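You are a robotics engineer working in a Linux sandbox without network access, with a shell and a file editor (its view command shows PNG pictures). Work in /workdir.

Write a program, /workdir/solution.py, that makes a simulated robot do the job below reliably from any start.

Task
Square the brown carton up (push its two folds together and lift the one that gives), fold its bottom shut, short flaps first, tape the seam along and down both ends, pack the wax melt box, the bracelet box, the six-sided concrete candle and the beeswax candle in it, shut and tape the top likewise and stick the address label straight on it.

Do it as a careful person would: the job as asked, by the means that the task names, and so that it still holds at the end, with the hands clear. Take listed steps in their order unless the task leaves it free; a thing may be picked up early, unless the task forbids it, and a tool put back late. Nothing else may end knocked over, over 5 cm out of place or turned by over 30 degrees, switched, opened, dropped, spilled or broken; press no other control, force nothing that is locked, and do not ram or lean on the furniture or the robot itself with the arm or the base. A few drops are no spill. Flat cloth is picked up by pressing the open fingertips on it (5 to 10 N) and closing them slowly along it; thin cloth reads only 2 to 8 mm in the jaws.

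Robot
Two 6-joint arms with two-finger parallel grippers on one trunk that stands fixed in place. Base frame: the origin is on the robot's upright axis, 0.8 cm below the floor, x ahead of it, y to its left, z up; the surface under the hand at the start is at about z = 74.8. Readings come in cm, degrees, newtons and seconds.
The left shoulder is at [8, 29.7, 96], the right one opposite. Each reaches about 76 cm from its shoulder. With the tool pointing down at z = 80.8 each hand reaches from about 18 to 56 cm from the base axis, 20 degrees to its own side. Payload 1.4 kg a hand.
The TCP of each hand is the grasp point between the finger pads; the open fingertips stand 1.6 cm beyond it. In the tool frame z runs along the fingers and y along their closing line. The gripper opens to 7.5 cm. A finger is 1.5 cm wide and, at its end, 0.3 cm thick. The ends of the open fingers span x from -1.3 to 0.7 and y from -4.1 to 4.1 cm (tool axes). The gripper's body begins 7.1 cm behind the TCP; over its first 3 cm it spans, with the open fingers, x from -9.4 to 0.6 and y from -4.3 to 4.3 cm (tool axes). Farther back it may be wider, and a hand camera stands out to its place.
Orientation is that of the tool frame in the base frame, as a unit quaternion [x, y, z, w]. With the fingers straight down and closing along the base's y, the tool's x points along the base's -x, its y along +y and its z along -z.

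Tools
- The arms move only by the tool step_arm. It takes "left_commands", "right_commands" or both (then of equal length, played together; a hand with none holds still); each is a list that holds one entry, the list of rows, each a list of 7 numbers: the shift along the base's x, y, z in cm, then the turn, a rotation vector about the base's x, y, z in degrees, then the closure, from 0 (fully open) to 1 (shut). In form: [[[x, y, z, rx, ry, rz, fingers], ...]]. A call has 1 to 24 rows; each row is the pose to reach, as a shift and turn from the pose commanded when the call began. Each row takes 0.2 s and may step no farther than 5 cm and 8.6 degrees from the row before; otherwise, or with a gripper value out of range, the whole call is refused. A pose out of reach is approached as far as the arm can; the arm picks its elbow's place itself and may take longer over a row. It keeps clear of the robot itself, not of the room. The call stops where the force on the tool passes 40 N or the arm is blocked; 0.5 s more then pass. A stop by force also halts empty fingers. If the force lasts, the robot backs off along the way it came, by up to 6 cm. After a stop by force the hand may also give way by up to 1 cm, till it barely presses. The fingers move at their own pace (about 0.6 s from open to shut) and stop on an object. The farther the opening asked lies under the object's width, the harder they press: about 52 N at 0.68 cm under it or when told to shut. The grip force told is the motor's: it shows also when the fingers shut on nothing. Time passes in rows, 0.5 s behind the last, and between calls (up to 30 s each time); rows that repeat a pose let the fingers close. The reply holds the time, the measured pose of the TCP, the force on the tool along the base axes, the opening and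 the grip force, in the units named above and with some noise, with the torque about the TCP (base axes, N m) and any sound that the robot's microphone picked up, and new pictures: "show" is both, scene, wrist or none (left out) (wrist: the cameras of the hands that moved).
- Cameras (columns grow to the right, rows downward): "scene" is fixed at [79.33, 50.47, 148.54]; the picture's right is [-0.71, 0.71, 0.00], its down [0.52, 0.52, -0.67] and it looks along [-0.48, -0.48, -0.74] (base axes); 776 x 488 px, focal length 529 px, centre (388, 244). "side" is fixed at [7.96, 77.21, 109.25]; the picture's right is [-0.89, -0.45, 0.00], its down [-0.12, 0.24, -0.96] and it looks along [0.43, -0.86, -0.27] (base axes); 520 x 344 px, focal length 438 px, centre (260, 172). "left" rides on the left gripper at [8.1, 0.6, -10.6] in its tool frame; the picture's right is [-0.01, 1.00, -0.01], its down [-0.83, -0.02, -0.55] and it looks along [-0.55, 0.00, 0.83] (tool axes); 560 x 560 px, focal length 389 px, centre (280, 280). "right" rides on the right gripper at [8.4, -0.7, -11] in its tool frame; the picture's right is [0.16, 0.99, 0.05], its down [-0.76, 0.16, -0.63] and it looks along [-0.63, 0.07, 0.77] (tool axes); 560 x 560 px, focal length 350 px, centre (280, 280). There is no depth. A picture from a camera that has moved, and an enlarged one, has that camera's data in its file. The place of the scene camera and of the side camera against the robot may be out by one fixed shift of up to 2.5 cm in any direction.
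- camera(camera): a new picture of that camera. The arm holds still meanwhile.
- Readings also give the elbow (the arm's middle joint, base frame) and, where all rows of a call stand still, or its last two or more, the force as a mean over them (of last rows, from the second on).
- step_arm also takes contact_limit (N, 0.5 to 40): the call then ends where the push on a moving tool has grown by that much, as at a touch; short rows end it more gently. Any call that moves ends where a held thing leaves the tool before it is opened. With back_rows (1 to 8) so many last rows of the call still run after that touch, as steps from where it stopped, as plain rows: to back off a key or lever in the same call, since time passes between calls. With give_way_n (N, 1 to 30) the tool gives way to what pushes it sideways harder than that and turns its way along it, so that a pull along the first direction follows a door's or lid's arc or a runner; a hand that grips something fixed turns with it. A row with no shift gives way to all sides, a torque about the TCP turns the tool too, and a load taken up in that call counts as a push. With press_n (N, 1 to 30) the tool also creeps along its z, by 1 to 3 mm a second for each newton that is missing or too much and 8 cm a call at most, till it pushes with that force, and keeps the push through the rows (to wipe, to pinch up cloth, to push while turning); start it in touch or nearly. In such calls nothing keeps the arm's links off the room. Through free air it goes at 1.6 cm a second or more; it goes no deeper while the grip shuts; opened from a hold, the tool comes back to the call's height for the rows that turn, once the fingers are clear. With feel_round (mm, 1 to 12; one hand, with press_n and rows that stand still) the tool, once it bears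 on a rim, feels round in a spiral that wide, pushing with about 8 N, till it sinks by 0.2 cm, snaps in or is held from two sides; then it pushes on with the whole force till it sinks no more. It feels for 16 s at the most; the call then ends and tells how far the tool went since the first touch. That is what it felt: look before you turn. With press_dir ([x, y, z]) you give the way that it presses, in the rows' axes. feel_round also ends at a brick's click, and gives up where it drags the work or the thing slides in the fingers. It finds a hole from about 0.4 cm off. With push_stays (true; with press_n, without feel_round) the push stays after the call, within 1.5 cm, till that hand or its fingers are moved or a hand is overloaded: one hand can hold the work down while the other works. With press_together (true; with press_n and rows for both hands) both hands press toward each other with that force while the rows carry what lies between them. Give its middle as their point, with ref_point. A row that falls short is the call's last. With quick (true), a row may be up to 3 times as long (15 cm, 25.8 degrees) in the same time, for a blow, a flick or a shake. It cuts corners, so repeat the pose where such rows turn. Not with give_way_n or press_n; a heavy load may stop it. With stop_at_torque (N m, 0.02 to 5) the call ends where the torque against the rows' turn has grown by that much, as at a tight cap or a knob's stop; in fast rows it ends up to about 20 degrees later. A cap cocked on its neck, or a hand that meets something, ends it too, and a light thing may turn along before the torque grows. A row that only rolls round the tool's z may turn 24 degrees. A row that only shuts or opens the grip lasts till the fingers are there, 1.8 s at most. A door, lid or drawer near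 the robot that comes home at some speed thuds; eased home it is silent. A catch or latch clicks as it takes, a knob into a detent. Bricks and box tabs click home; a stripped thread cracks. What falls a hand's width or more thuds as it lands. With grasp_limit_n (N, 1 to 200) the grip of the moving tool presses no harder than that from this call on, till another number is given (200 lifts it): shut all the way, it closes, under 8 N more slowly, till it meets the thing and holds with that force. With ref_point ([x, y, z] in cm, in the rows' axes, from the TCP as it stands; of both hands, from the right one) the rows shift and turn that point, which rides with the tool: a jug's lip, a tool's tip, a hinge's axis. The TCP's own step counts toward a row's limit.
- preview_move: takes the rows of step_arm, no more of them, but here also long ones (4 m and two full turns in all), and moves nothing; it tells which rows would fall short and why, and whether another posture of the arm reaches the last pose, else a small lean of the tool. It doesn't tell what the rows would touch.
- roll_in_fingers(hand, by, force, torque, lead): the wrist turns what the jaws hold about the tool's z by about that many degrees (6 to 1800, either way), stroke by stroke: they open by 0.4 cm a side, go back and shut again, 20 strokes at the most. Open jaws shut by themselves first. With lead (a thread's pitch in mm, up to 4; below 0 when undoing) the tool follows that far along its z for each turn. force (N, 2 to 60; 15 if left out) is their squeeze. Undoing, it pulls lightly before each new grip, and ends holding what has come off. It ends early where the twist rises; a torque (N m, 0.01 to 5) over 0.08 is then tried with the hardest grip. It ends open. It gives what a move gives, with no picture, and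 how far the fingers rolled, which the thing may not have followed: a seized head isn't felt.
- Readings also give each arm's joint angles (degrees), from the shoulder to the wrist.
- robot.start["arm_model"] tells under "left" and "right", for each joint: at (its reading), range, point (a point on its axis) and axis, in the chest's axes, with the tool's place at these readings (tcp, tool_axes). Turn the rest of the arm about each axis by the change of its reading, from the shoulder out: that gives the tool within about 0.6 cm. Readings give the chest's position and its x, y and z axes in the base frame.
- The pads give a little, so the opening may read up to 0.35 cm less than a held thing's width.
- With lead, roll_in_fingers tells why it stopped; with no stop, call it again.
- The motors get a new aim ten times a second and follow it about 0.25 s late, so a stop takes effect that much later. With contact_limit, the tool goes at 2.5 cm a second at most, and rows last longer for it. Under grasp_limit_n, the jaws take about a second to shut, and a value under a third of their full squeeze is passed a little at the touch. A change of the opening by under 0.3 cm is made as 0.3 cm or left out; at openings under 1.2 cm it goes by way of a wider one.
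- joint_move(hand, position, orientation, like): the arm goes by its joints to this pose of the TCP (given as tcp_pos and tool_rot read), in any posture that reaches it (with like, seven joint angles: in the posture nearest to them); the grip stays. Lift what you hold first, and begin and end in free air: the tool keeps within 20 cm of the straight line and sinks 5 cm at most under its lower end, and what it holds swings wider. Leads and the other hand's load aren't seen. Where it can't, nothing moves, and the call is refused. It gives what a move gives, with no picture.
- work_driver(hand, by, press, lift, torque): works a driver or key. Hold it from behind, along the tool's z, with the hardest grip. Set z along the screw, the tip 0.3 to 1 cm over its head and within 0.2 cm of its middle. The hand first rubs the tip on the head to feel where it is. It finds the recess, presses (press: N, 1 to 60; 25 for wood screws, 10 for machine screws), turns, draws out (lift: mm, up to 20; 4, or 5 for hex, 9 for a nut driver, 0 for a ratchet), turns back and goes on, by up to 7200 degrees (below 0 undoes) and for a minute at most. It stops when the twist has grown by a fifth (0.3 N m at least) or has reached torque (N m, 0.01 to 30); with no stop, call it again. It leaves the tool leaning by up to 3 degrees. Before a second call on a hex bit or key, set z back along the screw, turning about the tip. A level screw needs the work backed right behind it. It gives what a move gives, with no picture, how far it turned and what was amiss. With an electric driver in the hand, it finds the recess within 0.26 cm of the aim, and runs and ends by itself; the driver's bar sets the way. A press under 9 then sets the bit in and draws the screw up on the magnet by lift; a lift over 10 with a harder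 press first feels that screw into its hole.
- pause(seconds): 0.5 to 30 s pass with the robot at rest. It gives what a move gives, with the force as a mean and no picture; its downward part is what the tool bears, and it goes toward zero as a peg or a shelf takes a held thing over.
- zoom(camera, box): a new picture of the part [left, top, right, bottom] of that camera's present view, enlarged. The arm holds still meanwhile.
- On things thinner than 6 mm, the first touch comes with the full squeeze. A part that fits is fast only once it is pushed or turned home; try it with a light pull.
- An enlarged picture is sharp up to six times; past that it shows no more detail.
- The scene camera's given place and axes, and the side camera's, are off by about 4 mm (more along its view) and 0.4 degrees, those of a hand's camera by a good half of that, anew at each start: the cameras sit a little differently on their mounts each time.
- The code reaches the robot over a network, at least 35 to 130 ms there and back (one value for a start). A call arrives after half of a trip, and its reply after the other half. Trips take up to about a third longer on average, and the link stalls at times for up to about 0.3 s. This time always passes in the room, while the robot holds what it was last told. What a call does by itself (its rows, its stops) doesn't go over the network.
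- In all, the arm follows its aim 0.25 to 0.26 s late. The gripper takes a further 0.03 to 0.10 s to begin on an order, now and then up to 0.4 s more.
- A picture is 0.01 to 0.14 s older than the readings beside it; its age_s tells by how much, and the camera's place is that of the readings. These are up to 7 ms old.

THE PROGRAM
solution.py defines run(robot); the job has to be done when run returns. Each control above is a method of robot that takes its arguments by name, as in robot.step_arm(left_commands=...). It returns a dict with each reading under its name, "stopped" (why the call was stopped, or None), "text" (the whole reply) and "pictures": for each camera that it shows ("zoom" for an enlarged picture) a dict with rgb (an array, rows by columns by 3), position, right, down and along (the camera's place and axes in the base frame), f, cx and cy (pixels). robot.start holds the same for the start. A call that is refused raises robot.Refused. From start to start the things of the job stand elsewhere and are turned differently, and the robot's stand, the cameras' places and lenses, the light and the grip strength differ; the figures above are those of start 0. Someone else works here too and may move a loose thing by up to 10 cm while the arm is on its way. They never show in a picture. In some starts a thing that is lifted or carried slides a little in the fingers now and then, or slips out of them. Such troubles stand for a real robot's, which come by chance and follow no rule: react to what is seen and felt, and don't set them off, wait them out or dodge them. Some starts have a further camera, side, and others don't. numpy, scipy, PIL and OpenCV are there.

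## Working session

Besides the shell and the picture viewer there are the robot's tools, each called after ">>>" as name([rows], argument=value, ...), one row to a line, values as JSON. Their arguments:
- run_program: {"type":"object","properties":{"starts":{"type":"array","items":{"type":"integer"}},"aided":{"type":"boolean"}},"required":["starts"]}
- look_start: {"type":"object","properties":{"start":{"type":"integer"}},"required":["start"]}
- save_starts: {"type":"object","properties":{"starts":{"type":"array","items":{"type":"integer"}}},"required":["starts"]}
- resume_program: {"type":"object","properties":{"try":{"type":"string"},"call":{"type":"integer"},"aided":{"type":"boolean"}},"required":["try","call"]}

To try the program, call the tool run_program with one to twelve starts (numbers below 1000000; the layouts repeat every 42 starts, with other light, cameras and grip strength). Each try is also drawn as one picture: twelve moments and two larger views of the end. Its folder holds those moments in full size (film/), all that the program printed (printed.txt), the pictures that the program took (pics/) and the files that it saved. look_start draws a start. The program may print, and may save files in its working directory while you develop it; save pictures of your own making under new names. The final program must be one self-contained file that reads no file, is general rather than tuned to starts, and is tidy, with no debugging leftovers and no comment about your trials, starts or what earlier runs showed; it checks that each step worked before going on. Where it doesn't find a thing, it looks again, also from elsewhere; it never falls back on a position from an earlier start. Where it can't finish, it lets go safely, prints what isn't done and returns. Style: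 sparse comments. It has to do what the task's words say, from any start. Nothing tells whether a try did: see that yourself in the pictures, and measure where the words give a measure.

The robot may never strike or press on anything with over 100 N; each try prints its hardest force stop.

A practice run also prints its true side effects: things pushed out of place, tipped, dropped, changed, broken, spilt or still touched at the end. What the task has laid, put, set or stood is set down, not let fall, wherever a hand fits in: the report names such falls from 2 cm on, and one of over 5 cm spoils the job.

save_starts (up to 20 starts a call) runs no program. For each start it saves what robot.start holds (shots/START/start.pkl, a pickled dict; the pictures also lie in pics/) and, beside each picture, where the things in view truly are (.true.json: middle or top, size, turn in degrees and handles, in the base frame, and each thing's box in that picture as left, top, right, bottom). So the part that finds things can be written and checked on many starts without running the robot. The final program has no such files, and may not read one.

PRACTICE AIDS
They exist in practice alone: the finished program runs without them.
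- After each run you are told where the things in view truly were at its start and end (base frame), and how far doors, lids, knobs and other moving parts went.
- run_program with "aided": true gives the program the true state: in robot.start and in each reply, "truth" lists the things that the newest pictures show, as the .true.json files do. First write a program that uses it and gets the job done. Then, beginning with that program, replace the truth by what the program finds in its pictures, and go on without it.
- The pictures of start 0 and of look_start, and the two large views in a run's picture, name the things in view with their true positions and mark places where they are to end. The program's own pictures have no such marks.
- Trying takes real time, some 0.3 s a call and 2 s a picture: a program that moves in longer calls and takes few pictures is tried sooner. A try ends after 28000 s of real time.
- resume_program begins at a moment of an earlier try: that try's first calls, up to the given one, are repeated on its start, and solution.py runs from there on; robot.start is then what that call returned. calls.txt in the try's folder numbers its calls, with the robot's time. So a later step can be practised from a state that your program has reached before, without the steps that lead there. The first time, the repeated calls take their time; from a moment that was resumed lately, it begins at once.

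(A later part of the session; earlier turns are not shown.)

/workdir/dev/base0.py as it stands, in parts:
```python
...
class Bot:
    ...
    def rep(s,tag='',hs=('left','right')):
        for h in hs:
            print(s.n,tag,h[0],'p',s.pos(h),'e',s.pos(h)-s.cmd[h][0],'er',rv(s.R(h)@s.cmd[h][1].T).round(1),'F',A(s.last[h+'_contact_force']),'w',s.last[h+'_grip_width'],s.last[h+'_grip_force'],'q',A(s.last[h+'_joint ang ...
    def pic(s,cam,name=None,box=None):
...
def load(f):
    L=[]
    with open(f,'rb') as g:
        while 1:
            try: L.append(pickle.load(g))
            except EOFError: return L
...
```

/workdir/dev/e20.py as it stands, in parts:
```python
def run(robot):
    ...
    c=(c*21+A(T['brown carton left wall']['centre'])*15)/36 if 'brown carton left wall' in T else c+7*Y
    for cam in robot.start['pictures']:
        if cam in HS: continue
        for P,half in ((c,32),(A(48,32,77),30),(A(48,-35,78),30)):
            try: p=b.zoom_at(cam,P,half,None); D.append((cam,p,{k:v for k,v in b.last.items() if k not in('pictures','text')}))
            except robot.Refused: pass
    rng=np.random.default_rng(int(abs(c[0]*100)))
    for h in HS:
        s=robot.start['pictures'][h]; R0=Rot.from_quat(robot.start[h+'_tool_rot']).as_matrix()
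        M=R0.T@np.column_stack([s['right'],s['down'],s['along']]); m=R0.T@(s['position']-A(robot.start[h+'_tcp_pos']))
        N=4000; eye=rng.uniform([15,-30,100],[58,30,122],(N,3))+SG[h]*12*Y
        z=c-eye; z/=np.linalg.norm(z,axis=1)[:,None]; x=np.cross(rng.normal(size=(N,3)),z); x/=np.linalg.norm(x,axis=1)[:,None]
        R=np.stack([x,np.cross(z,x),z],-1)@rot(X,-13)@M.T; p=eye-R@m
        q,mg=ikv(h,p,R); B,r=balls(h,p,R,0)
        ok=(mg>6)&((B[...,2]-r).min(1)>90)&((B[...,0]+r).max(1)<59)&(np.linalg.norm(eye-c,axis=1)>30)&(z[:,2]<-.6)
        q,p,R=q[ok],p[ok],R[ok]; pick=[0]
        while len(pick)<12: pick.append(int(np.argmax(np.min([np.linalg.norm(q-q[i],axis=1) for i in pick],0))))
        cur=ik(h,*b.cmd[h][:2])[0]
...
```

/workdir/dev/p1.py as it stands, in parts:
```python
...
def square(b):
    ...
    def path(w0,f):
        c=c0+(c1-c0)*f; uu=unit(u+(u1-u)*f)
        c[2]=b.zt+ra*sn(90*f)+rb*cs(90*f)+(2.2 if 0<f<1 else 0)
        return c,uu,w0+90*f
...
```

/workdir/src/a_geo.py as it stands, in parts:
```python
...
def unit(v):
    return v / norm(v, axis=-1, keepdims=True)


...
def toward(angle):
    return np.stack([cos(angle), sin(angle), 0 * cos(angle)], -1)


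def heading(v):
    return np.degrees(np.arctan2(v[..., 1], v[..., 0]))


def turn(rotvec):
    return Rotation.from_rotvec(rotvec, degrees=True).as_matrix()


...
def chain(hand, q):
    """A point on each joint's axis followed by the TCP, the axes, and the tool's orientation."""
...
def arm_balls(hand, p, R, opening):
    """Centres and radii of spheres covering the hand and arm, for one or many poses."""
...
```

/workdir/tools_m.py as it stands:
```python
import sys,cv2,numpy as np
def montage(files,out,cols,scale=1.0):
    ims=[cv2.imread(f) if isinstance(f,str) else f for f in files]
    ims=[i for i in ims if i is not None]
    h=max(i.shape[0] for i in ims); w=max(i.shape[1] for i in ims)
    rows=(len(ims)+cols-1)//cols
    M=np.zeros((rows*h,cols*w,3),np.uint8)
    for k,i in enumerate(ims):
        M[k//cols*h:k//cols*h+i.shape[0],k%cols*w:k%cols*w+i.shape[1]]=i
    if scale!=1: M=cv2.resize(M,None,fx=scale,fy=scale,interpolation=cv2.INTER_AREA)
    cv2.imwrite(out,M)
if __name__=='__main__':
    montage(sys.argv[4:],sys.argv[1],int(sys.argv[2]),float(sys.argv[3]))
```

View /workdir/view/a.png

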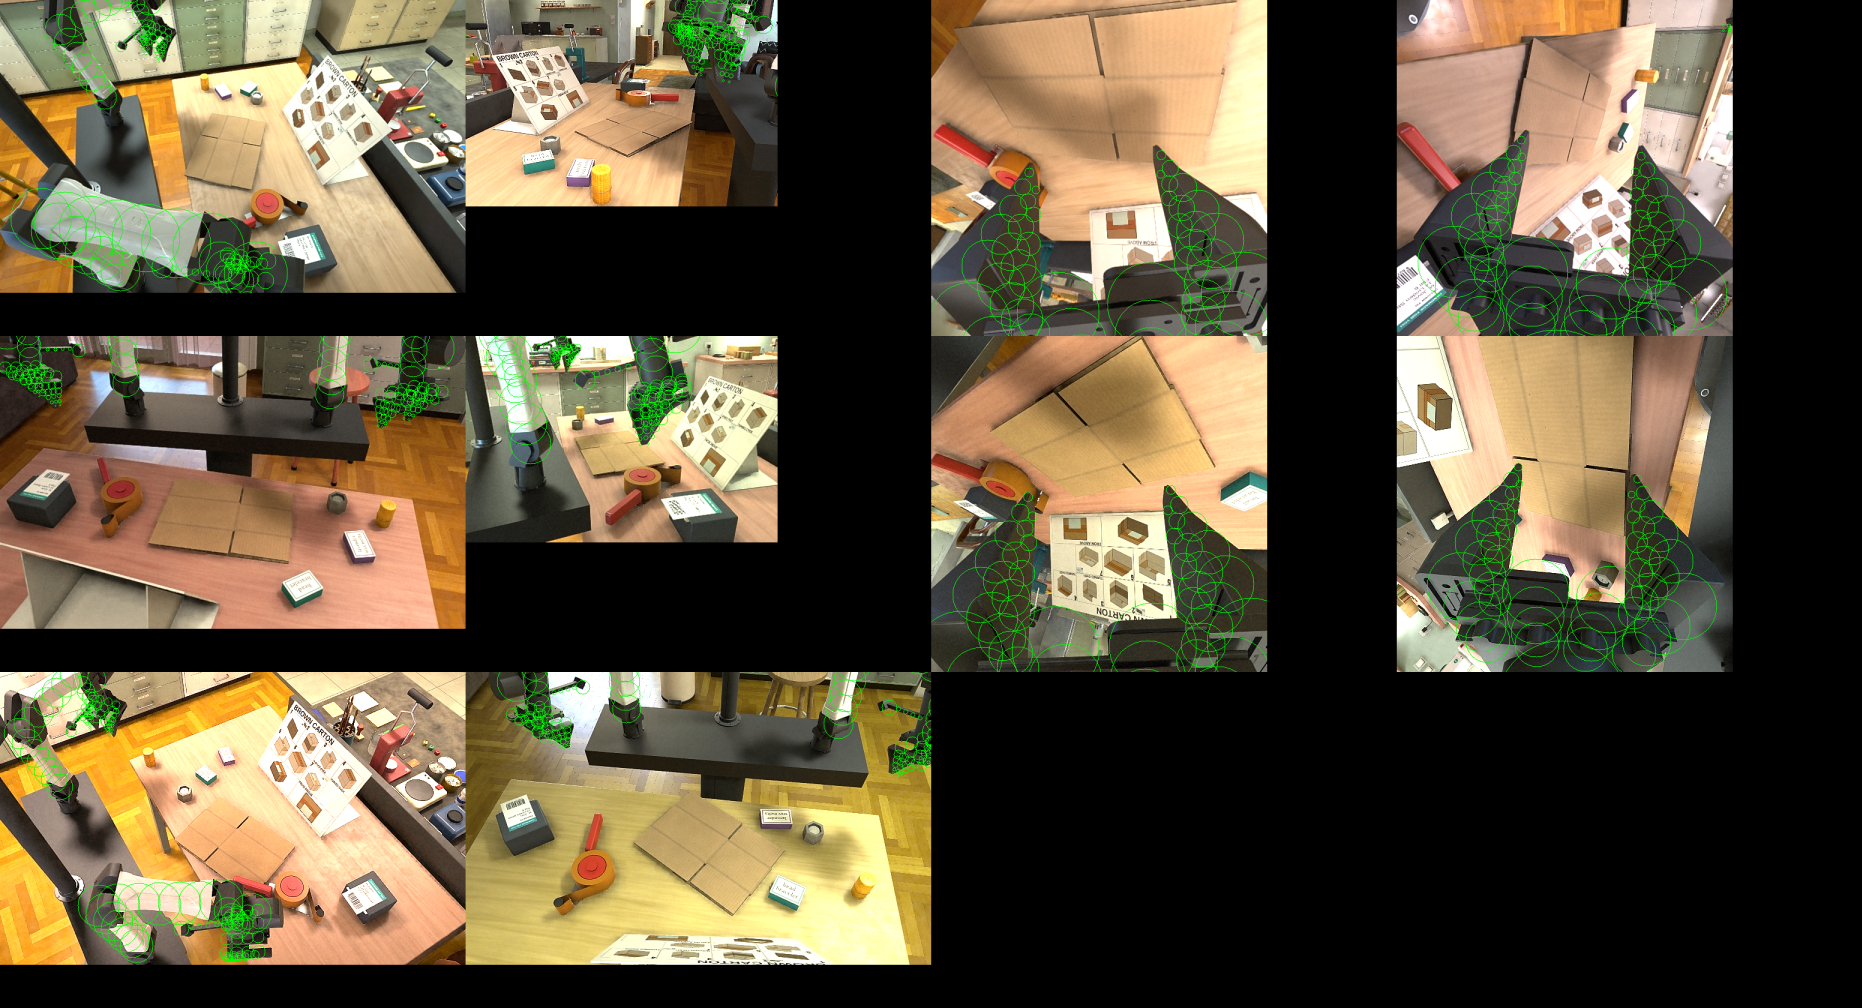

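```bash
cd /workdir && cat > src/b_vis.py <<'E'


# ---------------------------------------------------------------- shapes
# A shape is a list of convex prisms, each given as its two rings of corners.

def prism(ring, rise):
    return np.stack([ring, ring + rise])


def block(corner, a, b, c):
    return prism(vec(corner, corner + a, corner + a + b, corner + b), c)


def cuboid(x0, x1, y0, y1, z0, z1):
    return block(vec(x0, y0, z0), (x1 - x0) * X, (y1 - y0) * Y, (z1 - z0) * Z)


def column(x, y, radius, z0, z1, sides=20):
    return prism(vec(x, y, z0) + radius * toward(np.arange(sides) * 360 / sides), (z1 - z0) * Z)


def placed(shape, origin, R):
    return [solid @ R.T + origin for solid in shape]


def planes(solid):
    """Outward normals and offsets of the side faces, then of both ends."""
    low, high = solid
    sides = np.roll(low, -1, 0) - low
    end = np.cross(sides[0], sides[1])
    normals = unit(np.vstack([np.cross(sides, high - low), end, end]))
    anchors = np.vstack([low, low[0], high[0]])
    normals *= np.sign(dot(normals, anchors - solid.mean((0, 1))))[:, None]
    return normals, dot(normals, anchors)


def hidden(points, eye, shape):
    rays = eye - points
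    covered = np.zeros(len(points), bool)
    for solid in shape:
        normals, offsets = planes(solid)
        rate = rays @ normals.T + 1e-12
        t = (offsets - .02 - points @ normals.T) / rate
        covered |= np.where(rate < 0, t, 0).max(1) < np.where(rate > 0, t, 1).min(1)
    return covered


def clearance(centres, radii, shape):
    """Lower bound of the gap between a set of spheres and a shape."""
    gap = np.full(centres.shape[:-2], 99.)
    for solid in shape:
        normals, offsets = planes(solid)
        gap = np.minimum(gap, ((centres @ normals.T - offsets).max(-1) - radii).min(-1))
    return gap


def corners(shape):
    return np.vstack([solid.reshape(-1, 3) for solid in shape])


def outline(shape, eye, spacing, screens=()):
    """Samples on the edges seen from the eye, as corner, corner and fraction between them."""
    pairs, base = [], 0
    for solid in shape:
        n = solid.shape[1]
        normals, offsets = planes(solid)
        seen = normals @ eye > offsets
        sides, before = seen[:n], np.roll(seen[:n], 1)
        k = base + np.arange(n)
        ring = np.c_[k, np.roll(k, -1)]
        pairs.append(ring[sides | seen[n + 1]] + n)
        if norm(solid[1, 0] - solid[0, 0]) > .1:
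            pairs += [ring[sides | seen[n]], np.c_[k, k + n][sides ^ before if n > 8 else sides | before]]
        base += 2 * n
    i, j = np.vstack(pairs).T
    V = corners(shape)
    counts = np.round(norm(V[i] - V[j], axis=1) / spacing + .1).astype(int)
    t = np.concatenate([(np.arange(n) + .5) / max(n, 1) for n in counts])[:, None]
    i, j = np.repeat(i, counts), np.repeat(j, counts)
    keep = ~hidden(V[i] + t * (V[j] - V[i]), eye, [*shape, *screens])
    return i[keep], j[keep], t[keep]


# ---------------------------------------------------------------- pictures

BINS = 16


def edge_maps(rgb):
    """Strength (0 to 1) of straight edges at each pixel, for each direction."""
    r, g, b = cv2.split(cv2.GaussianBlur(np.log(rgb.astype(np.float32) + 12), (0, 0), .8))
    image = cv2.merge([(r + g + b) / 3, 1.5 * (r - g), g - b])
    dx, dy = (cv2.Sobel(image, -1, *order, scale=1 / 8) for order in ((1, 0), (0, 1)))
    v, u = np.mgrid[-5:6, -5:6]
    maps = []
    for angle in np.arange(BINS) * 180 / BINS:
        c, s = float(cos(angle)), float(sin(angle))
        line = np.maximum(0, 1 - abs(v * c - u * s)) * (abs(u * c + v * s) < 5.6)
        across = cv2.filter2D(dy * c - dx * s, -1, line / line.sum())
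        maps.append(cv2.transform(across * across, np.ones((1, 3), np.float32)))
    maps = np.array(maps)
    grain = 6 * float(np.median(maps[:, ::8, ::8])) + 4e-5
    return maps / (cv2.dilate(maps.max(0), np.ones((3, 3))) + grain)


class View:
    """A picture with its camera; a twist (shift, turn) corrects the place that was told."""

    def __init__(self, picture, balls):
        self.rgb, self.f = picture['rgb'], picture['f']
        self.centre = vec(picture['cx'], picture['cy']) - .5
        self.told = vec(picture['position']), np.column_stack([picture[k] for k in ('right', 'down', 'along')])
        self.eye, self.R = self.told
        self.balls = balls
        self.edges = edge_maps(self.rgb).astype(np.float16)

    def correct(self, twist):
        self.eye, self.R = self.told[0] + twist[:3], turn(twist[3:]) @ self.told[1]

    def mask_robot(self):
        free = np.ones(self.rgb.shape[:2], np.uint8)
        for (centres, radii), riding in self.balls:
            eye, R = self.told if riding else (self.eye, self.R)
            for d, radius in zip((centres - eye) @ R, radii * 1.35 + .1 if riding else radii + .7):
                if d[2] > radius / 2 + .5:
                    u, v = np.clip(self.centre + self.f * d[:2] / d[2], -9999, 9999).astype(int)
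                    cv2.circle(free, (int(u), int(v)), int(self.f * radius / d[2]), 0, -1)
        free[:3] = free[-3:] = free[:, :3] = free[:, -3:] = 0
        self.free = free > 0

    def project(self, points):
        d = (points - self.eye) @ self.R
        return self.centre + self.f * d[..., :2] / np.maximum(d[..., 2:], 1)

    def ground(self, pixels, z):
        """Where the rays through the pixels meet the level z."""
        rays = (pixels - self.centre) / self.f @ self.R[:, :2].T + self.R[:, 2]
        return self.eye + rays * (z - self.eye[2]) / np.minimum(rays[..., 2:], -1e-3)

    def scale(self, point):
        return self.f / max(norm(point - self.eye), 1)

    def index(self, pixels):
        rows, columns = self.rgb.shape[:2]
        return (np.clip(pixels[..., 1] + .5, 0, rows - 1).astype(int),
                np.clip(pixels[..., 0] + .5, 0, columns - 1).astype(int))

    def strokes(self, points, directions):
        """Pixel, normal and direction bin of short pieces of edge."""
        pixels = self.project(points)
        angle = heading(self.project(points + .1 * unit(directions)) - pixels)
        return pixels, toward(angle + 90)[..., :2], np.round(angle * BINS / 180).astype(int) % BINS

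    def samples(self, shape, screens=(), pixels=9):
        spacing = max(pixels / self.scale(shape[0].mean((0, 1))), .4)
        return outline(shape, self.eye, spacing, screens)

    def support(self, shape, screens=()):
        """Edge strength found on each visible piece of the shape's outline."""
        i, j, t = self.samples(shape, screens)
        V = corners(shape)
        pixels, normals, bins = self.strokes(V[i] + t * (V[j] - V[i]), V[j] - V[i])
        near = pixels[:, None] + normals[:, None] * np.linspace(-1.2, 1.2, 3)[:, None]
        return self.edges[(bins[:, None], *self.index(near))].max(1, initial=0)[self.free[self.index(pixels)]].astype(float)

    def pulls(self, V, dV, samples, window):
        """Weighted equations that draw an outline to the edges within about window cm of it."""
        i, j, t = samples
        points = V[i] + t * (V[j] - V[i])
        pixels, normals, bins = self.strokes(points, V[j] - V[i])
        scale = self.scale(V.mean(0))
        width = max(window * scale, 1.3)
        steps = np.arange(-int(2.5 * width), int(2.5 * width) + 1)
        near = self.index(pixels[:, None] + normals[:, None] * steps[:, None])
        votes = (self.edges[(bins[:, None], *near)] * self.free[near]).astype(float) ** 2 * np.exp(-.5 * (steps / width) ** 2)
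        mass = votes.sum(1) + 1e-9
        offset = votes @ steps / mass
        weight = np.sqrt(mass / (mass + .4) * self.free[self.index(pixels)]) / np.hypot(.25 * scale, width)
        slope = np.stack([dot(self.project(points + .01 * e) - pixels, normals) * 100 for e in np.eye(3)], -1)
        by_shape = dot(dV[:, i] + t * (dV[:, j] - dV[:, i]), slope).T
        by_twist = -np.c_[slope, np.radians(np.cross(points - self.eye, slope))]
        return by_shape * weight[:, None], by_twist * weight[:, None], offset * weight
E
cat > src/c_models.py <<'E'


# ---------------------------------------------------------------- the things

LONG, SHORT, TALL, FLAP, BOARD = 21., 15., 10.6, 7.5, .35


def carton_panels(corner, upper, lower):
    """The carton about its middle; flap angles go round from the +y wall, counter-clockwise."""
    skew = toward(corner) * SHORT / 2
    ring = vec(LONG / 2 * X + skew, -LONG / 2 * X + skew, -LONG / 2 * X - skew, LONG / 2 * X - skew)
    shape = []
    for k in range(4):
        start, run = ring[k], ring[(k + 1) % 4] - ring[k]
        along = unit(run)
        inward = np.cross(Z, along)
        rim = TALL / 2 - BOARD * (k % 2)
        shape.append(block(start - rim * Z, run, 2 * rim * Z, -BOARD * inward))
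        for up, angle in ((Z, upper[k]), (-Z, lower[k])):
            out, normal = up * cos(angle) + inward * sin(angle), up * sin(angle) - inward * cos(angle)
            shape.append(block(start + rim * up + .25 * along, run - .5 * along, FLAP * out, BOARD * normal))
    return shape


def lying_carton(x, y, z, yaw, corner):
    """On its long wall, whose middle is at x, y; yaw points from the left fold to the right one."""
    u = toward(yaw)
    middle = vec(x, y, z + BOARD) + SHORT / 2 * (cos(corner) * u + sin(corner) * Z)
    return placed(carton_panels(corner, [0] * 4, [0] * 4), middle, np.column_stack([u, Z, np.cross(u, Z)]))
E
cat > dev/vlib.py <<'E'
import pickle,sys,glob,time,os
sys.path.insert(0,'/workdir')
from tools_m import montage
for f in sorted(glob.glob('/workdir/src/[a-y]_*.py')): exec(compile(open(f).read(),f,'exec'))
np.set_printoptions(precision=2,suppress=True,linewidth=200)
def pose_of(r,h): return vec(r[h+'_tcp_pos']),Rotation.from_quat(r[h+'_tool_rot']).as_matrix()
def mkview(c,p,r):
    v=View(p,[(arm_balls(h,*pose_of(r,h),r[h+'_grip_width']),h==c) for h in HANDS]); v.mask_robot(); v.cam=c; v.r=r; return v
def draw(v,shapes,tag='',screens=()):
    im=v.rgb[...,::-1]; g=np.log(0.5)/np.log(np.clip(im.mean()/255,.1,.5)); im=(255*(im/255.)**g).astype(np.uint8)
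    im[~v.free]=im[~v.free]*[1,.6,.6]
    for shape in shapes:
        i,j,t=v.samples(shape,screens,5); V=corners(shape)
        for u in v.project(V[i]+t*(V[j]-V[i])): cv2.circle(im,tuple(int(a) for a in np.clip(u*8,-1e5,1e5)),7,(0,255,0),-1,cv2.LINE_AA,3)
    cv2.putText(im,tag,(5,25),0,.8,(0,255,255),2); return im
E
cat > /tmp/f1.py <<'E'
exec(open('/workdir/dev/vlib.py').read())
def true_flat(T):
    C=T['brown carton']; c=vec(C['centre']); ys=[C['yaw']]
    for a,b,o in (('back wall','left wall',0),('back bottom flap','front bottom flap',0),('back top flap','front top flap',0),('back top flap','back bottom flap',-90),('front top flap','front bottom flap',-90),('right bottom flap','left bottom flap',0)):
        if 'brown carton '+a in T and 'brown carton '+b in T: ys.append(heading(vec(T['brown carton '+a]['centre'])-T['brown carton '+b]['centre'])+o)
    return vec(c[0],c[1],c[2]-.18,np.mean(ys),2.1)
def camfit(v,shape,pivot,sig,wins,tw=None):
    B=np.eye(6); B[:3,3:]=np.radians(np.cross(np.eye(3),v.told[0]-pivot)).T; B=B*sig
    e=np.zeros(6) if tw is None else tw/sig; V=corners(shape)
    for w in wins:
        v.correct(B@e); S=v.samples(shape)
        for it in range(3):
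            _,J,r=v.pulls(V,np.zeros((0,len(V),3)),S,w); J=J@B
            e=e+np.linalg.solve(J.T@J+np.eye(6),J.T@r-e); v.correct(B@e)
    return e*sig,np.sqrt(np.diag(np.linalg.inv(J.T@J+np.eye(6))))*sig
if __name__=='__main__':
  ims=[]
  for s in (19,3):
    D,T,st=pickle.load(open(f'/workdir/runs/054_start{s}/cal.pkl','rb')); x=true_flat(T); shape=lying_carton(*x)
    t=time.time(); v=mkview(*D[2]); t1=time.time()
    print(camfit(v,shape,v.eye,vec(2,2,2,.4,.4,.4),(2,1.2,.7,.4,.25,.15,.1)),v.support(shape).mean(),t1-t,time.time()-t1)
    k=28; u=toward(x[3]); a=np.cross(Z,u); G=x[:3]+1.0*Z+(-12+np.arange(39*k)/k)[None,:,None]*u+(14.5-np.arange(29*k)/k)[:,None,None]*a
    uv=v.project(G).astype(np.float32); im=cv2.convertScaleAbs(cv2.remap(v.rgb[...,::-1],uv[...,0],uv[...,1],cv2.INTER_CUBIC),alpha=1.7)
    i,j,t=v.samples(shape,(),12); V=corners(shape)
    for P in v.ground(v.project(V[i]+t*(V[j]-V[i])),x[2]+1)-x[:3]: cv2.circle(im,(int((P@u+12)*k),int((14.5-P@a)*k)),2,(0,255,0),-1)
    ims.append(im)
  montage(ims,'/workdir/view/a.png',2,.85)
E
python3 /tmp/f1.py
```

```text
(array([ 0.83,  1.3 ,  0.79, -0.05, -0.09,  0.08]), array([0.33, 0.41, 0.38, 0.21, 0.24, 0.11])) 0.6735324516981661 0.0850369930267334 0.05660057067871094
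(array([-1.34,  1.58, -3.18, -0.11, -0.44,  0.55]), array([0.54, 0.54, 0.47, 0.25, 0.23, 0.14])) 0.5717400347215972 0.06173872947692871 0.05662274360656738
```

View /workdir/view/a.png

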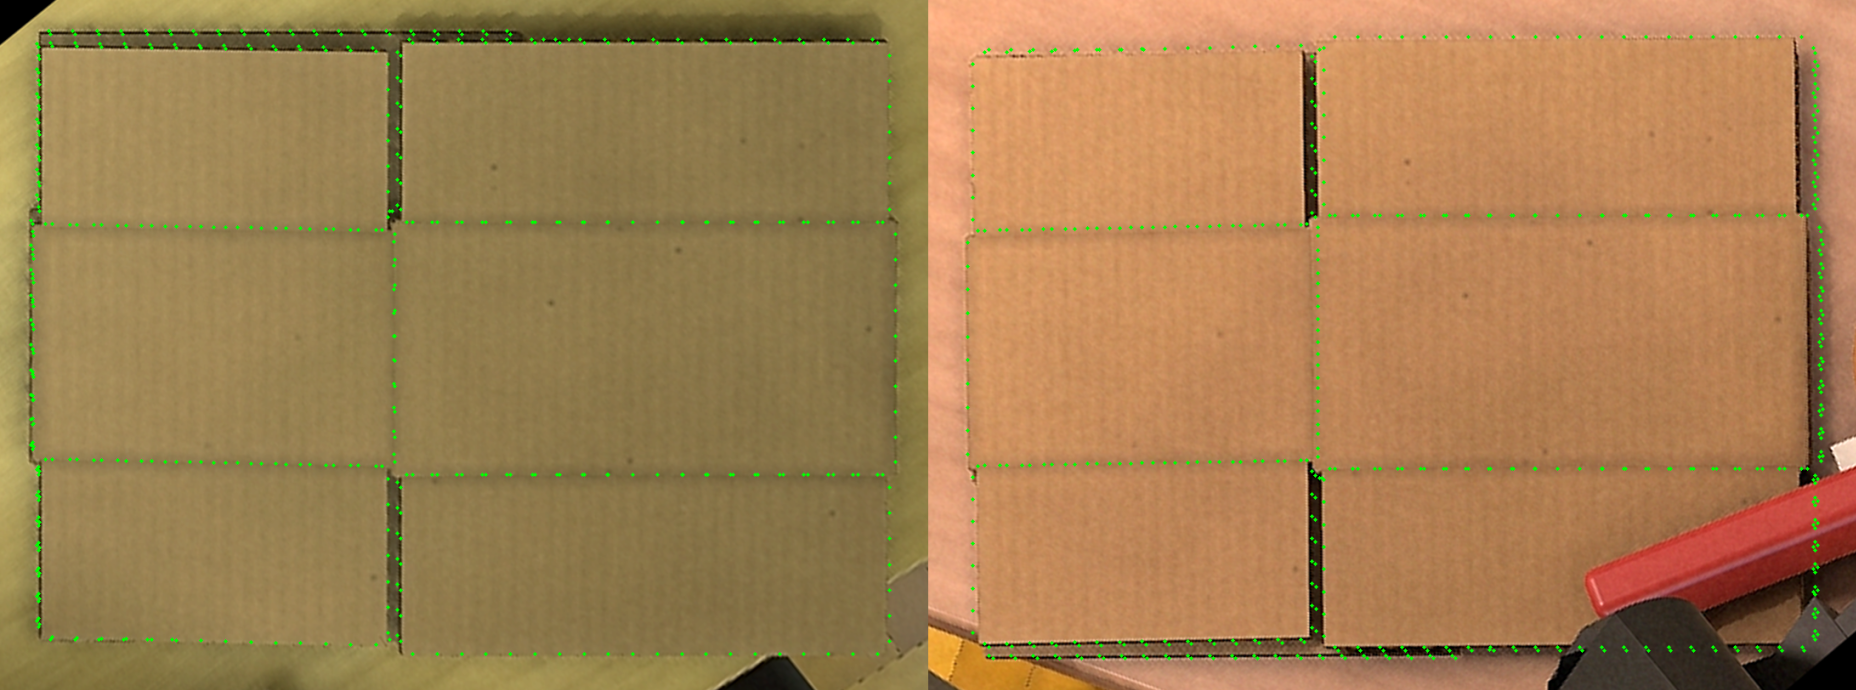

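```bash
cd /workdir && python3 - <<'E'
import re
s=open('src/b_vis.py').read()
s=s.replace("""        maps.append(cv2.transform(across * across, np.ones((1, 3), np.float32)))
    maps = np.array(maps)
    grain = 6 * float(np.median(maps[:, ::8, ::8])) + 4e-5
    return maps / (cv2.dilate(maps.max(0), np.ones((3, 3))) + grain)""","""        sharp = across * (across - cv2.GaussianBlur(across, (0, 0), 2.5))
        maps.append(cv2.transform(sharp, np.ones((1, 3), np.float32)))
    maps = np.maximum(maps, 0)
    grain = 8 * float(np.median(maps[:, ::8, ::8])) + 3e-5
    peak = cv2.dilate(maps.max(0), np.ones((3, 3)))
    return maps / (.93 * peak + .07 * cv2.dilate(peak, np.ones((9, 9))) + grain)""")
open('src/b_vis.py','w').write(s)
E
python3 /tmp/f1.py; cat > /tmp/f2.py <<'E'
__name__='x'; exec(open('/tmp/f1.py').read())
out={}; ims=[]
for s in (1,3,7,8,12,19):
    D,T,st=pickle.load(open(f'/workdir/runs/054_start{s}/cal.pkl','rb')); x=true_flat(T); shape=lying_carton(*x); V=corners(shape)
    for n,d in enumerate(D):
        if d[0] not in HANDS: continue
        v=mkview(*d); h=d[0]; p,R=pose_of(d[2],h)
        i,j,t=v.samples(shape,(),25); P=V[i]+t*(V[j]-V[i]); _,_,bins=v.strokes(P,V[j]-V[i])
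        E=np.array([cv2.blur(cv2.dilate(e.astype(np.float32)*v.free,np.ones((7,7))),(9,9)) for e in v.edges]); E-=E.mean(0)
        g=np.stack(np.meshgrid(*[np.arange(-8,8.1,1.)]*3),-1).reshape(-1,3)
        Q=np.einsum('nji,kj->nki',turn(g),P-p)+p
        sc=E[(bins,*v.index(v.project(Q)))].mean(1); best=None
        for k in range(4):
            b=g[np.argmax(sc)]; sc[norm(g-b,axis=1)<2.5]=-9
            tw,sd=camfit(v,shape,p,vec(.6,.6,.6,5,5,5),(.8,.5,.3,.2,.1),np.r_[0,0,0,b]); q=v.support(shape).mean()
            if best is None or q>best[0]: best=q,tw,sd,v.eye,v.R
        q,tw,sd,v.eye,v.R=best
        out[s,n]=dict(h=h,q=np.delete(d[2][h+'_joint angles'],2),p=p,R=R,tw=tw,sd=sd,sup=q,eye=v.eye,M=v.R)
        if s in(12,3): print(s,n,h[0],round(q,2),out[s,n]['q'].round(),tw[:3].round(1),'w',tw[3:].round(1),'tool',(tw[3:]@R).round(1),sd[3:].max().round(1))
        if s==12 and n%2: ims.append(draw(v,[shape],str(n)))
pickle.dump(out,open('/tmp/poses.pkl','wb')); montage(ims,'/workdir/view/a.png',4,.75)
E
time python3 /tmp/f2.py
```

```text
(array([ 0.84,  1.29,  0.77, -0.05, -0.1 ,  0.1 ]), array([0.33, 0.42, 0.39, 0.21, 0.24, 0.11])) 0.6465327668332768 0.17094159126281738 0.060056447982788086
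(array([-0.76,  0.72, -0.84, -0.16,  0.26,  0.16]), array([0.57, 0.55, 0.48, 0.25, 0.23, 0.14])) 0.5873142296583495 0.14786076545715332 0.06108570098876953
3 8 l 0.51 [ 20.  35.  61.  70.  64. -40.] [ 0.3 -0.1 -0.6] w [-0.5  0.2 -3.1] tool [1.8 0.2 2.6] 0.3
3 9 l 0.65 [ 40. -11. 107.  54.  90.  -9.] [ 0.6  0.5 -0.8] w [ 1.9  1.2 -3.8] tool [1.7 1.9 3.6] 0.3
3 10 l 0.67 [ 78.  34.  75.  67. 139. -48.] [ 1.3  0.5 -0.8] w [ 4.6  2.6 -2. ] tool [2.5 0.  5.1] 0.4
3 11 l 0.57 [ 56.  10. 112.  25. 113. -91.] [ 0.8  0.2 -1.2] w [ 3.6  1.8 -3.6] tool [ 2.3 -1.6  4.6] 0.4
3 12 l 0.71 [103. -39. 135.  69. 149. -60.] [ 1.1  0.2 -0.7] w [ 5.7 -0.6 -1.9] tool [ 1.9 -0.3  5.7] 0.3
3 13 l 0.55 [  47.   51.   46.   71.   98. -108.] [ 0.3  0.3 -1.1] w [ 1.8  1.6 -3.4] tool [ 1.6 -1.2  3.6] 0.7
3 14 l 0.62 [  3. -38. 108.  74.  69. -91.] [ 0.2 -0.5 -0.8] w [ 0.8  0.1 -3.2] tool [ 1.2 -1.3  2.8] 0.3
3 15 l 0.59 [-18.  28. 101.  71.  25.  31.] [ 0.3 -0.3 -0.4] w [-1.9 -3.3 -0.4] tool [2.1 1.5 2.9] 0.3
3 16 l 0.67 [ 36. -34. 144.  20.  80. 100.] [ 0.3  0.4 -0.8] w [ 2.4  0.5 -3.3] tool [-2.6  1.   3. ] 0.3
3 17 l 0.64 [-21.   9. 132.  30.  20. 106.] [ 0.3 -0.3 -0.4] w [-1.4 -2.6 -1.1] tool [-0.7  2.3  2. ] 0.3
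3 18 l 0.63 [ 31.  19.  72.  64.  75. 109.] [ 0.3  0.6 -0.9] w [ 0.3  1.2 -3.7] tool [-2.5  1.2  2.7] 0.5
3 19 l 0.66 [ 66.  48.  48.  77. 124.  36.] [ 1.   1.1 -0.5] w [ 3.5  3.1 -2.7] tool [0.  2.9 4.5] 0.3
3 20 r 0.59 [ 19.  29.  68.  76.  87. -16.] [ 0.1 -0.3  0.5] w [1.7 0.2 0. ] tool [-1.5 -0.8  0.2] 0.3
3 21 r 0.6 [ 73.  28.  93.  76. 146.   1.] [-0.5 -0.2 -0.1] w [ 0.5  1.9 -1.9] tool [-2.4  1.1  0.6] 0.3
3 22 r 0.62 [ 57. -34. 118.  72. 128. -32.] [-0.4  0.1  0.1] w [1.1 1.1 0.6] tool [-1.3 -1.   0.2] 0.3
3 23 r 0.65 [  3. -32. 124.  55.  81. -61.] [-0.1 -0.   0.5] w [ 1.5 -1.1  0.6] tool [ 0.3 -1.9  0.1] 0.3
3 24 r 0.47 [  39.    3.  128.   12.  109. -107.] [ 0.  -0.   0.5] w [1.1 0.8 1.1] tool [ 0.6 -1.7 -0. ] 0.4
3 25 r 0.49 [ 68.  35.  89.  57. 149. -85.] [ 0.2  0.2 -0.4] w [ 0.1  2.5 -0.6] tool [-1.1 -2.3 -0.4] 0.5
3 26 r 0.46 [  25.   40.   53.   74.   91. -107.] [ 0.3 -0.1  0.1] w [ 2.  -0.  -0.2] tool [ 1.3 -1.4  0.6] 0.4
3 27 r 0.6 [ 85. -44. 143.  50. 150. -98.] [-0.4  0.3  0.1] w [-0.3  1.7  0.9] tool [-0.  -1.9 -0.4] 0.3
3 28 r 0.58 [  0.  13. 103.  56.  55.  52.] [-0.3 -0.4  1. ] w [ 1.9 -0.7  0.4] tool [-1.6  1.2 -0.5] 0.4
3 29 r 0.61 [-47. -18. 139.  69.  20.  99.] [-0.4 -0.6  1. ] w [ 0.7 -3.5 -0.8] tool [-0.4  3.3 -1.6] 0.3
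3 30 r 0.6 [ 31. -39. 142.  37.  83.  98.] [-1.   0.2  0.3] w [ 1.1 -0.   1.4] tool [-0.3  1.7 -0.6] 0.3
3 31 r 0.58 [ 55.  17.  76.  78. 106. 104.] [-0.7  0.3  0.2] w [ 1.   1.9 -0. ] tool [0.9 1.9 0.3] 0.3
12 8 l 0.62 [ -2.  28.  75.  77.  63. -38.] [0.4 0.2 0.3] w [-0.5 -1.5  1.5] tool [-0.7 -2.  -0.6] 0.3
12 9 l 0.58 [ 23.   3. 117.  38.  86. -59.] [-0.1 -0.1  0.5] w [-1.6 -1.3  1.1] tool [-1.4 -1.4 -1.3] 0.3
12 10 l 0.68 [ 52. -43. 118.  76. 115. -47.] [-0.4 -0.4  0.5] w [-3.2 -1.2  0.4] tool [-1.4 -2.3 -2.1] 0.3
12 11 l 0.65 [ -4. -63. 142.  60.  73. -96.] [0.  0.  0.7] w [-1.5 -2.8  0.5] tool [-3.1 -0.7 -0.6] 0.3
12 12 l 0.6 [  36.   23.   79.   71.  104. -108.] [ 0.3 -0.9  0.1] w [-0.8 -0.3  1.3] tool [-0.5 -0.2 -1.5] 0.5
12 13 l 0.7 [  93.    0.  128.   64.  148. -106.] [-0.5  0.   0.1] w [-2.5  0.8  1.2] tool [-0.7 -0.8 -2.7] 0.3
12 14 l 0.66 [ 67.  24.  96.  68. 134.   2.] [-0.5 -0.6 -0.2] w [-2.4 -0.9  1.2] tool [ 0.3 -1.  -2.7] 0.2
12 15 l 0.66 [ 22. -21. 130.  42.  86.  18.] [-0.1 -0.2  0.7] w [-1.3 -1.4  0.8] tool [ 0.8 -1.7 -0.9] 0.2
12 16 l 0.62 [ 4. 33. 69. 78. 67. 46.] [ 0.4 -0.2  0.4] w [-0.  -1.   1.3] tool [ 0.9 -1.  -0.8] 0.5
12 17 l 0.62 [ 58.  26.  80.  76. 120.  81.] [-0.2 -0.3 -0.3] w [-1.9 -1.   1.4] tool [ 1.2  0.1 -2.3] 0.2
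12 18 l 0.62 [ 16.   3. 104.  55.  80. 103.] [ 0.4 -0.3  0.6] w [-0.8 -0.5  1.1] tool [ 0.8  0.4 -1.2] 0.4
12 19 l 0.66 [-65.  -5. 142.  78.  31.  55.] [-0.4  0.6  0.3] w [ 0.7 -1.3  0.6] tool [1.1 0.5 1. ] 0.3
12 20 r 0.62 [ -7.  -2. 110.  77.  36.   3.] [ 0.2 -0.1 -0.4] w [-0.1  1.1 -0.6] tool [0.2 0.1 1.2] 0.3
12 21 r 0.67 [46. -1. 97. 59. 80. 42.] [ 0.4 -0.8  0.1] w [-1.8  1.4 -0.7] tool [1.9 1.2 0.9] 0.3
12 22 r 0.67 [ 4. 33. 68. 76. 33. 78.] [-0.5 -0.1 -0.1] w [-1.1  1.1 -0.8] tool [ 0.2 -1.1  1.4] 0.4
12 23 r 0.67 [57. 49. 40. 76. 99. 91.] [ 0.3 -0.8 -0.3] w [-1.9  0.9 -0.8] tool [ 2.1 -0.5  0.3] 0.3
12 24 r 0.64 [ 78.  42.  66.  74. 130.   9.] [ 0.5 -0.5 -0.3] w [-1.4 -0.4 -0.7] tool [ 0.9  1.4 -0.3] 0.3
12 25 r 0.64 [ 36.  47.  45.  78.  78. -45.] [ 0.1 -0.3 -0.1] w [-1.7  0.9 -0.8] tool [-0.4  1.7  1. ] 0.3
12 26 r 0.66 [  77.   43.   54.   78.  138. -107.] [ 0.5 -0.5 -0.4] w [-1.6  0.6 -0.4] tool [-1.3 -0.6 -0.9] 0.4
12 27 r 0.56 [ 55.   7. 109.  38. 106. -46.] [ 0.4 -0.  -0.4] w [-1.8  0.8 -0.9] tool [-1.   1.9  0.1] 0.3
12 28 r 0.68 [  92.  -14.  130.   38.  150. -105.] [ 0.5 -0.5 -0.5] w [-1.4 -0.2 -0.4] tool [-1.   0.  -1.1] 0.4
12 29 r 0.63 [  10.  -46.  109.   76.   78. -106.] [-0.6 -0.  -0.5] w [ 0.1  1.  -0.8] tool [-0.8  0.1  1. ] 0.3
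12 30 r 0.68 [ 46.  -3. 140.  -6.  84.  99.] [ 0.6 -0.8 -0.6] w [-1.4  1.7 -0.9] tool [ 2.  -0.8  1. ] 0.3
12 31 r 0.7 [-25.  -4. 136.  41.  16. 109.] [-0.1 -0.  -0.1] w [ 0.6  2.1 -0.6] tool [-0.1 -0.3  2.2] 0.3
real	0m48.412s
user	0m47.202s
sys	0m1.001s
```

View /workdir/view/a.png

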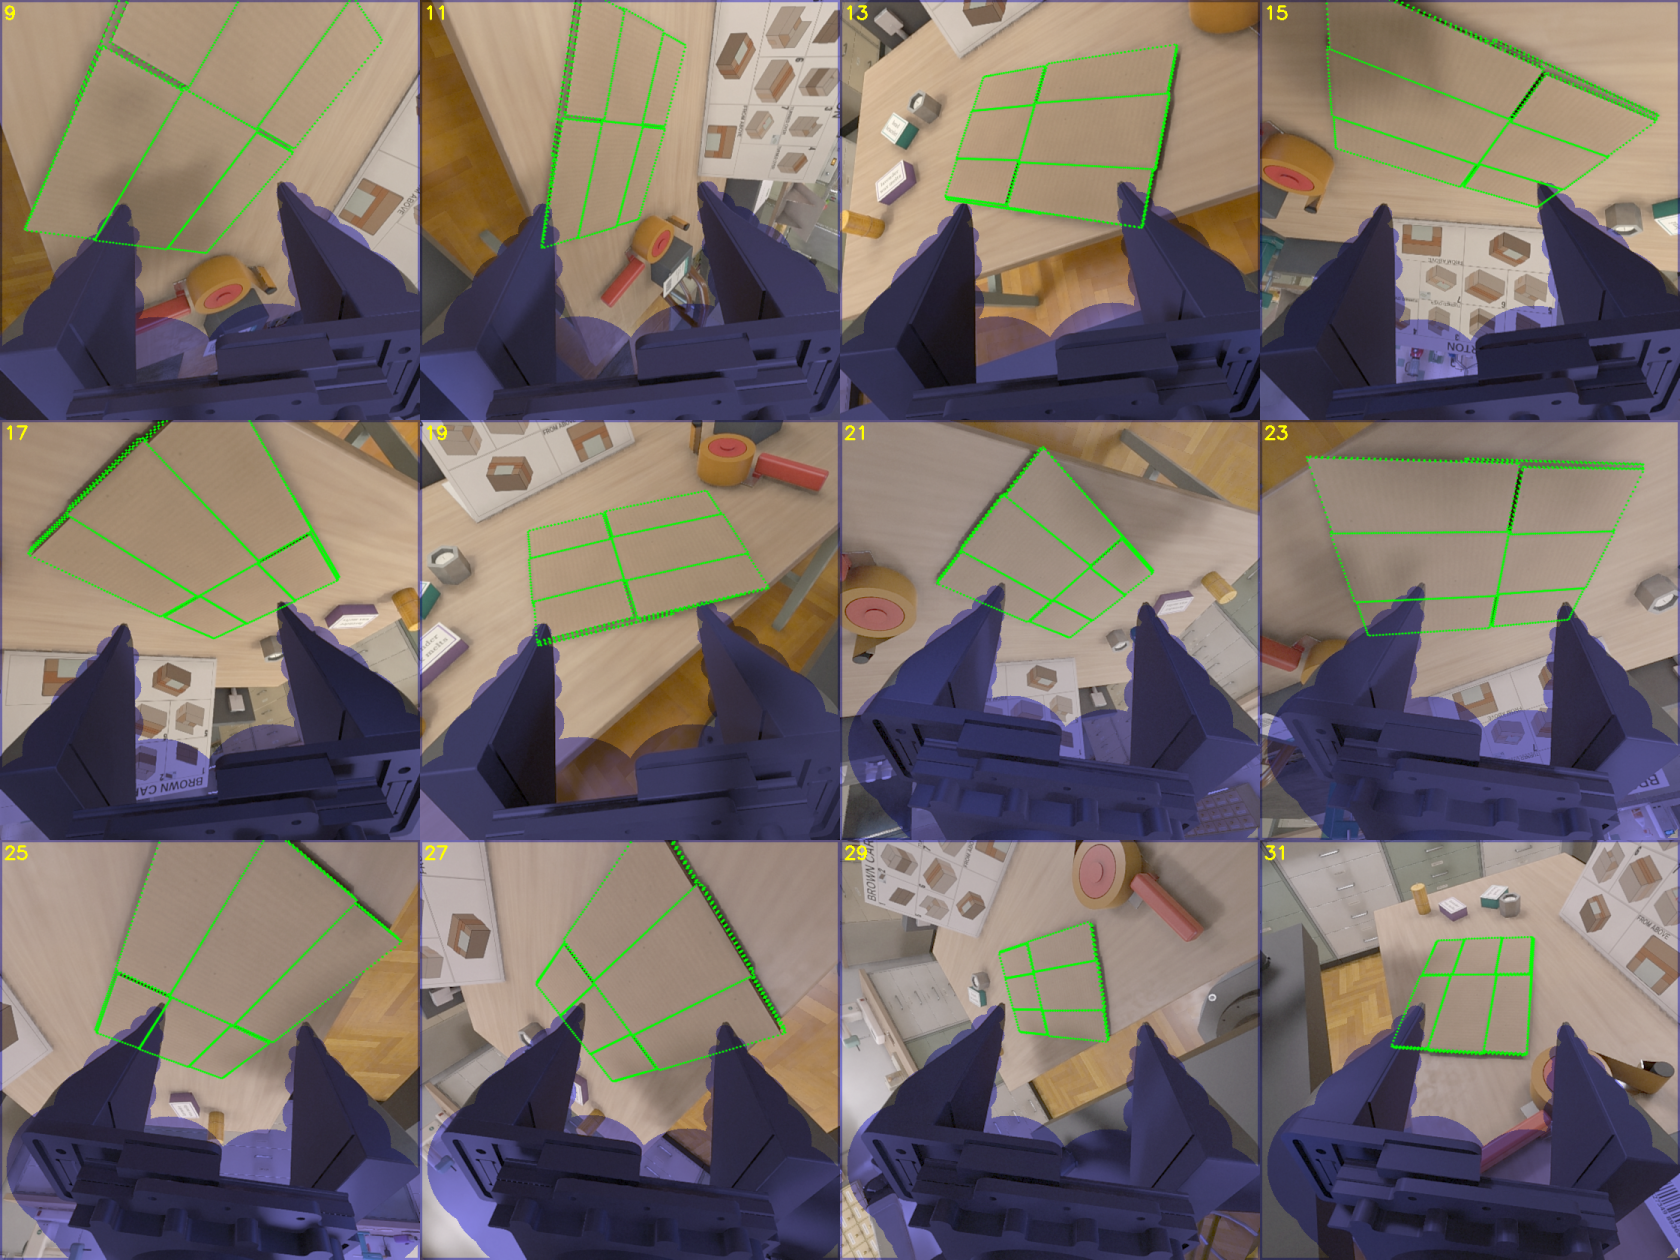

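```bash
cd /workdir && cat > /tmp/f3.py <<'E'
exec(open('/workdir/dev/vlib.py').read())
O=pickle.load(open('/tmp/poses.pkl','rb'))
def cols(o,kinds):
    P,ax,R=chain(o['h'],o['q']); p=P[6]; C=[];S=[]
    rot=lambda a,at:np.r_[np.radians(np.cross(a,p-at)),a]; sh=lambda a:np.r_[a,0,0,0]
    if 'j' in kinds: C+=[rot(a,t) for a,t in zip(ax,P)]; S+=[2]*6
    if 'm' in kinds: C+=[sh(a) for a in R.T]+[rot(a,o['eye']) for a in R.T]; S+=[.2]*3+[.25]*3
    if 'b' in kinds: C+=[sh(a) for a in np.eye(3)]+[rot(a,P[0]) for a in (X,Y)]; S+=[.3]*3+[.5]*2
    if 'l' in kinds: C+=[sh(unit(P[i+1]-P[i])) for i in (1,2,3,4)]; S+=[.3]*4
    if 'g' in kinds:
        m=vec(0,0,1.2,1.0,.4,.5,.5); Q=P.copy(); Q[6]=p-8*R[:,2]-4.4*R[:,0]
        for i in (1,2,3,4):
            tau=(np.cross(Q[i+1:]-P[i],-Z)@ax[i])@m[i+1:]/(60,50,10,6)[i-1]; C.append(rot(ax[i],P[i])*tau); S.append(1)
    if 'w' in kinds:
        for i in range(6): C+=[rot(ax[i],P[i])*f(o['q'][i]) for f in (sin,cos)]; S+=[.7,.7]
    if 't' in kinds:
        for i in range(1,6):
            e=unit(P[i]-P[i-1]) if i<5 else ax[4]; e=unit(e-ax[i]*(e@ax[i])); C+=[rot(e,P[i]),rot(np.cross(e,ax[i]),P[i])]; S+=[.5,.5]
    return np.array(C).T*S,vec(S)
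for kinds in ('j','jm','jmb','jml','jmg','jmw','jmt','jmblgwt'):
    res=[]
    for s in (1,3,7,8,12,19):
        for h in HANDS:
            L=[o for k,o in O.items() if k[0]==s and o['h']==h and o['sup']>.45]; w=1/vec(.15,.15,.15,.25,.25,.25)
            A=np.array([cols(o,kinds)[0]*w[:,None] for o in L]); y=np.array([o['tw']*w for o in L]); n=A.shape[2]
            sol=lambda k:np.linalg.solve(A[k].reshape(-1,n).T@A[k].reshape(-1,n)+np.eye(n),A[k].reshape(-1,n).T@y[k].ravel())
            res+=[(y[i]-A[i]@sol(np.arange(len(L))!=i))/w for i in range(len(L))]
            if kinds=='jmg': print(s,h[0],len(L),(sol(np.arange(len(L)))*cols(L[0],kinds)[1]).round(1))
    print(kinds,1.48*np.median(np.abs(res),0),np.sqrt(np.mean(np.square(res),0)))
E
python3 /tmp/f3.py
```

```text
j [0.51 0.36 0.32 0.35 0.45 0.32] [0.42 0.36 0.29 0.42 0.49 0.29]
jm [0.27 0.22 0.25 0.35 0.38 0.27] [0.26 0.23 0.25 0.41 0.47 0.29]
jmb [0.19 0.19 0.17 0.28 0.36 0.24] [0.21 0.18 0.19 0.39 0.43 0.24]
jml [0.21 0.21 0.2  0.34 0.38 0.26] [0.24 0.24 0.21 0.42 0.46 0.28]
1 l 12 [ 0.3  0.5 -0.2  0.3  0.8 -3.8 -0.1 -0.   0.4 -0.2  0.   0.1  0.1 -0.4  0.4  0. ]
1 r 12 [-0.2 -1.4  0.9 -2.4 -0.8 -1.1  0.1  0.1 -0.2 -0.2  0.  -0.1  0.5  0.4  0.2 -0.1]
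3 l 12 [-1.3  0.7  0.7  1.9 -1.9 -4.5 -0.3 -0.1  0.8 -0.2  0.2  0.1 -0.1 -1.3  0.6 -0.1]
3 r 12 [-1.  -0.4  0.1 -0.8 -2.4 -0.9  0.2 -0.2 -0.6  0.3  0.1  0.   0.3  0.2  0.3  0. ]
7 l 12 [-0.7  1.4 -0.8  2.4  0.9 -1.  -0.  -0.2  0.6 -0.3 -0.   0.  -0.2 -0.3  0.2 -0.3]
7 r 10 [-0.5 -2.2  2.1 -4.8 -2.6 -2.   0.3  0.  -0.9 -0.2 -0.4 -0.   1.   0.5  0.8  0.4]
8 l 12 [-1.4  1.6 -0.9  2.8 -1.4  0.8 -0.  -0.   0.5 -0.1 -0.1  0.  -0.1 -0.8  0.5 -0.3]
8 r 12 [-0.1 -1.   0.5 -2.4 -1.   0.8  0.1  0.3 -0.2  0.1  0.1 -0.1  0.3  0.6  0.2  0.3]
12 l 12 [-0.1 -1.2  0.3 -2.2 -0.6  1.2  0.1  0.  -0.6 -0.2 -0.3 -0.   0.7  0.5  0.  -0.2]
12 r 12 [-0.6 -0.2 -0.5  1.8  0.2  0.1 -0.3 -0.1  0.3  0.2 -0.   0.   0.2  0.   0.5  0.2]
19 l 12 [-0.3 -1.3  0.2 -2.3 -1.7  3.9  0.3  0.  -0.9  0.1 -0.1 -0.1  0.8  0.7  0.5  0.5]
19 r 10 [-0.3  0.5 -0.4  1.2  0.2 -2.  -0.3  0.   0.5  0.3 -0.1 -0.  -0.4  0.1  0.2 -0.1]
jmg [0.23 0.22 0.23 0.38 0.4  0.26] [0.24 0.23 0.22 0.4  0.44 0.27]
jmw [0.24 0.23 0.21 0.38 0.44 0.31] [0.24 0.23 0.21 0.43 0.45 0.33]
jmt [0.26 0.21 0.21 0.33 0.38 0.26] [0.26 0.23 0.24 0.37 0.47 0.29]
jmblgwt [0.17 0.17 0.18 0.36 0.36 0.28] [0.22 0.19 0.19 0.38 0.41 0.28]
```

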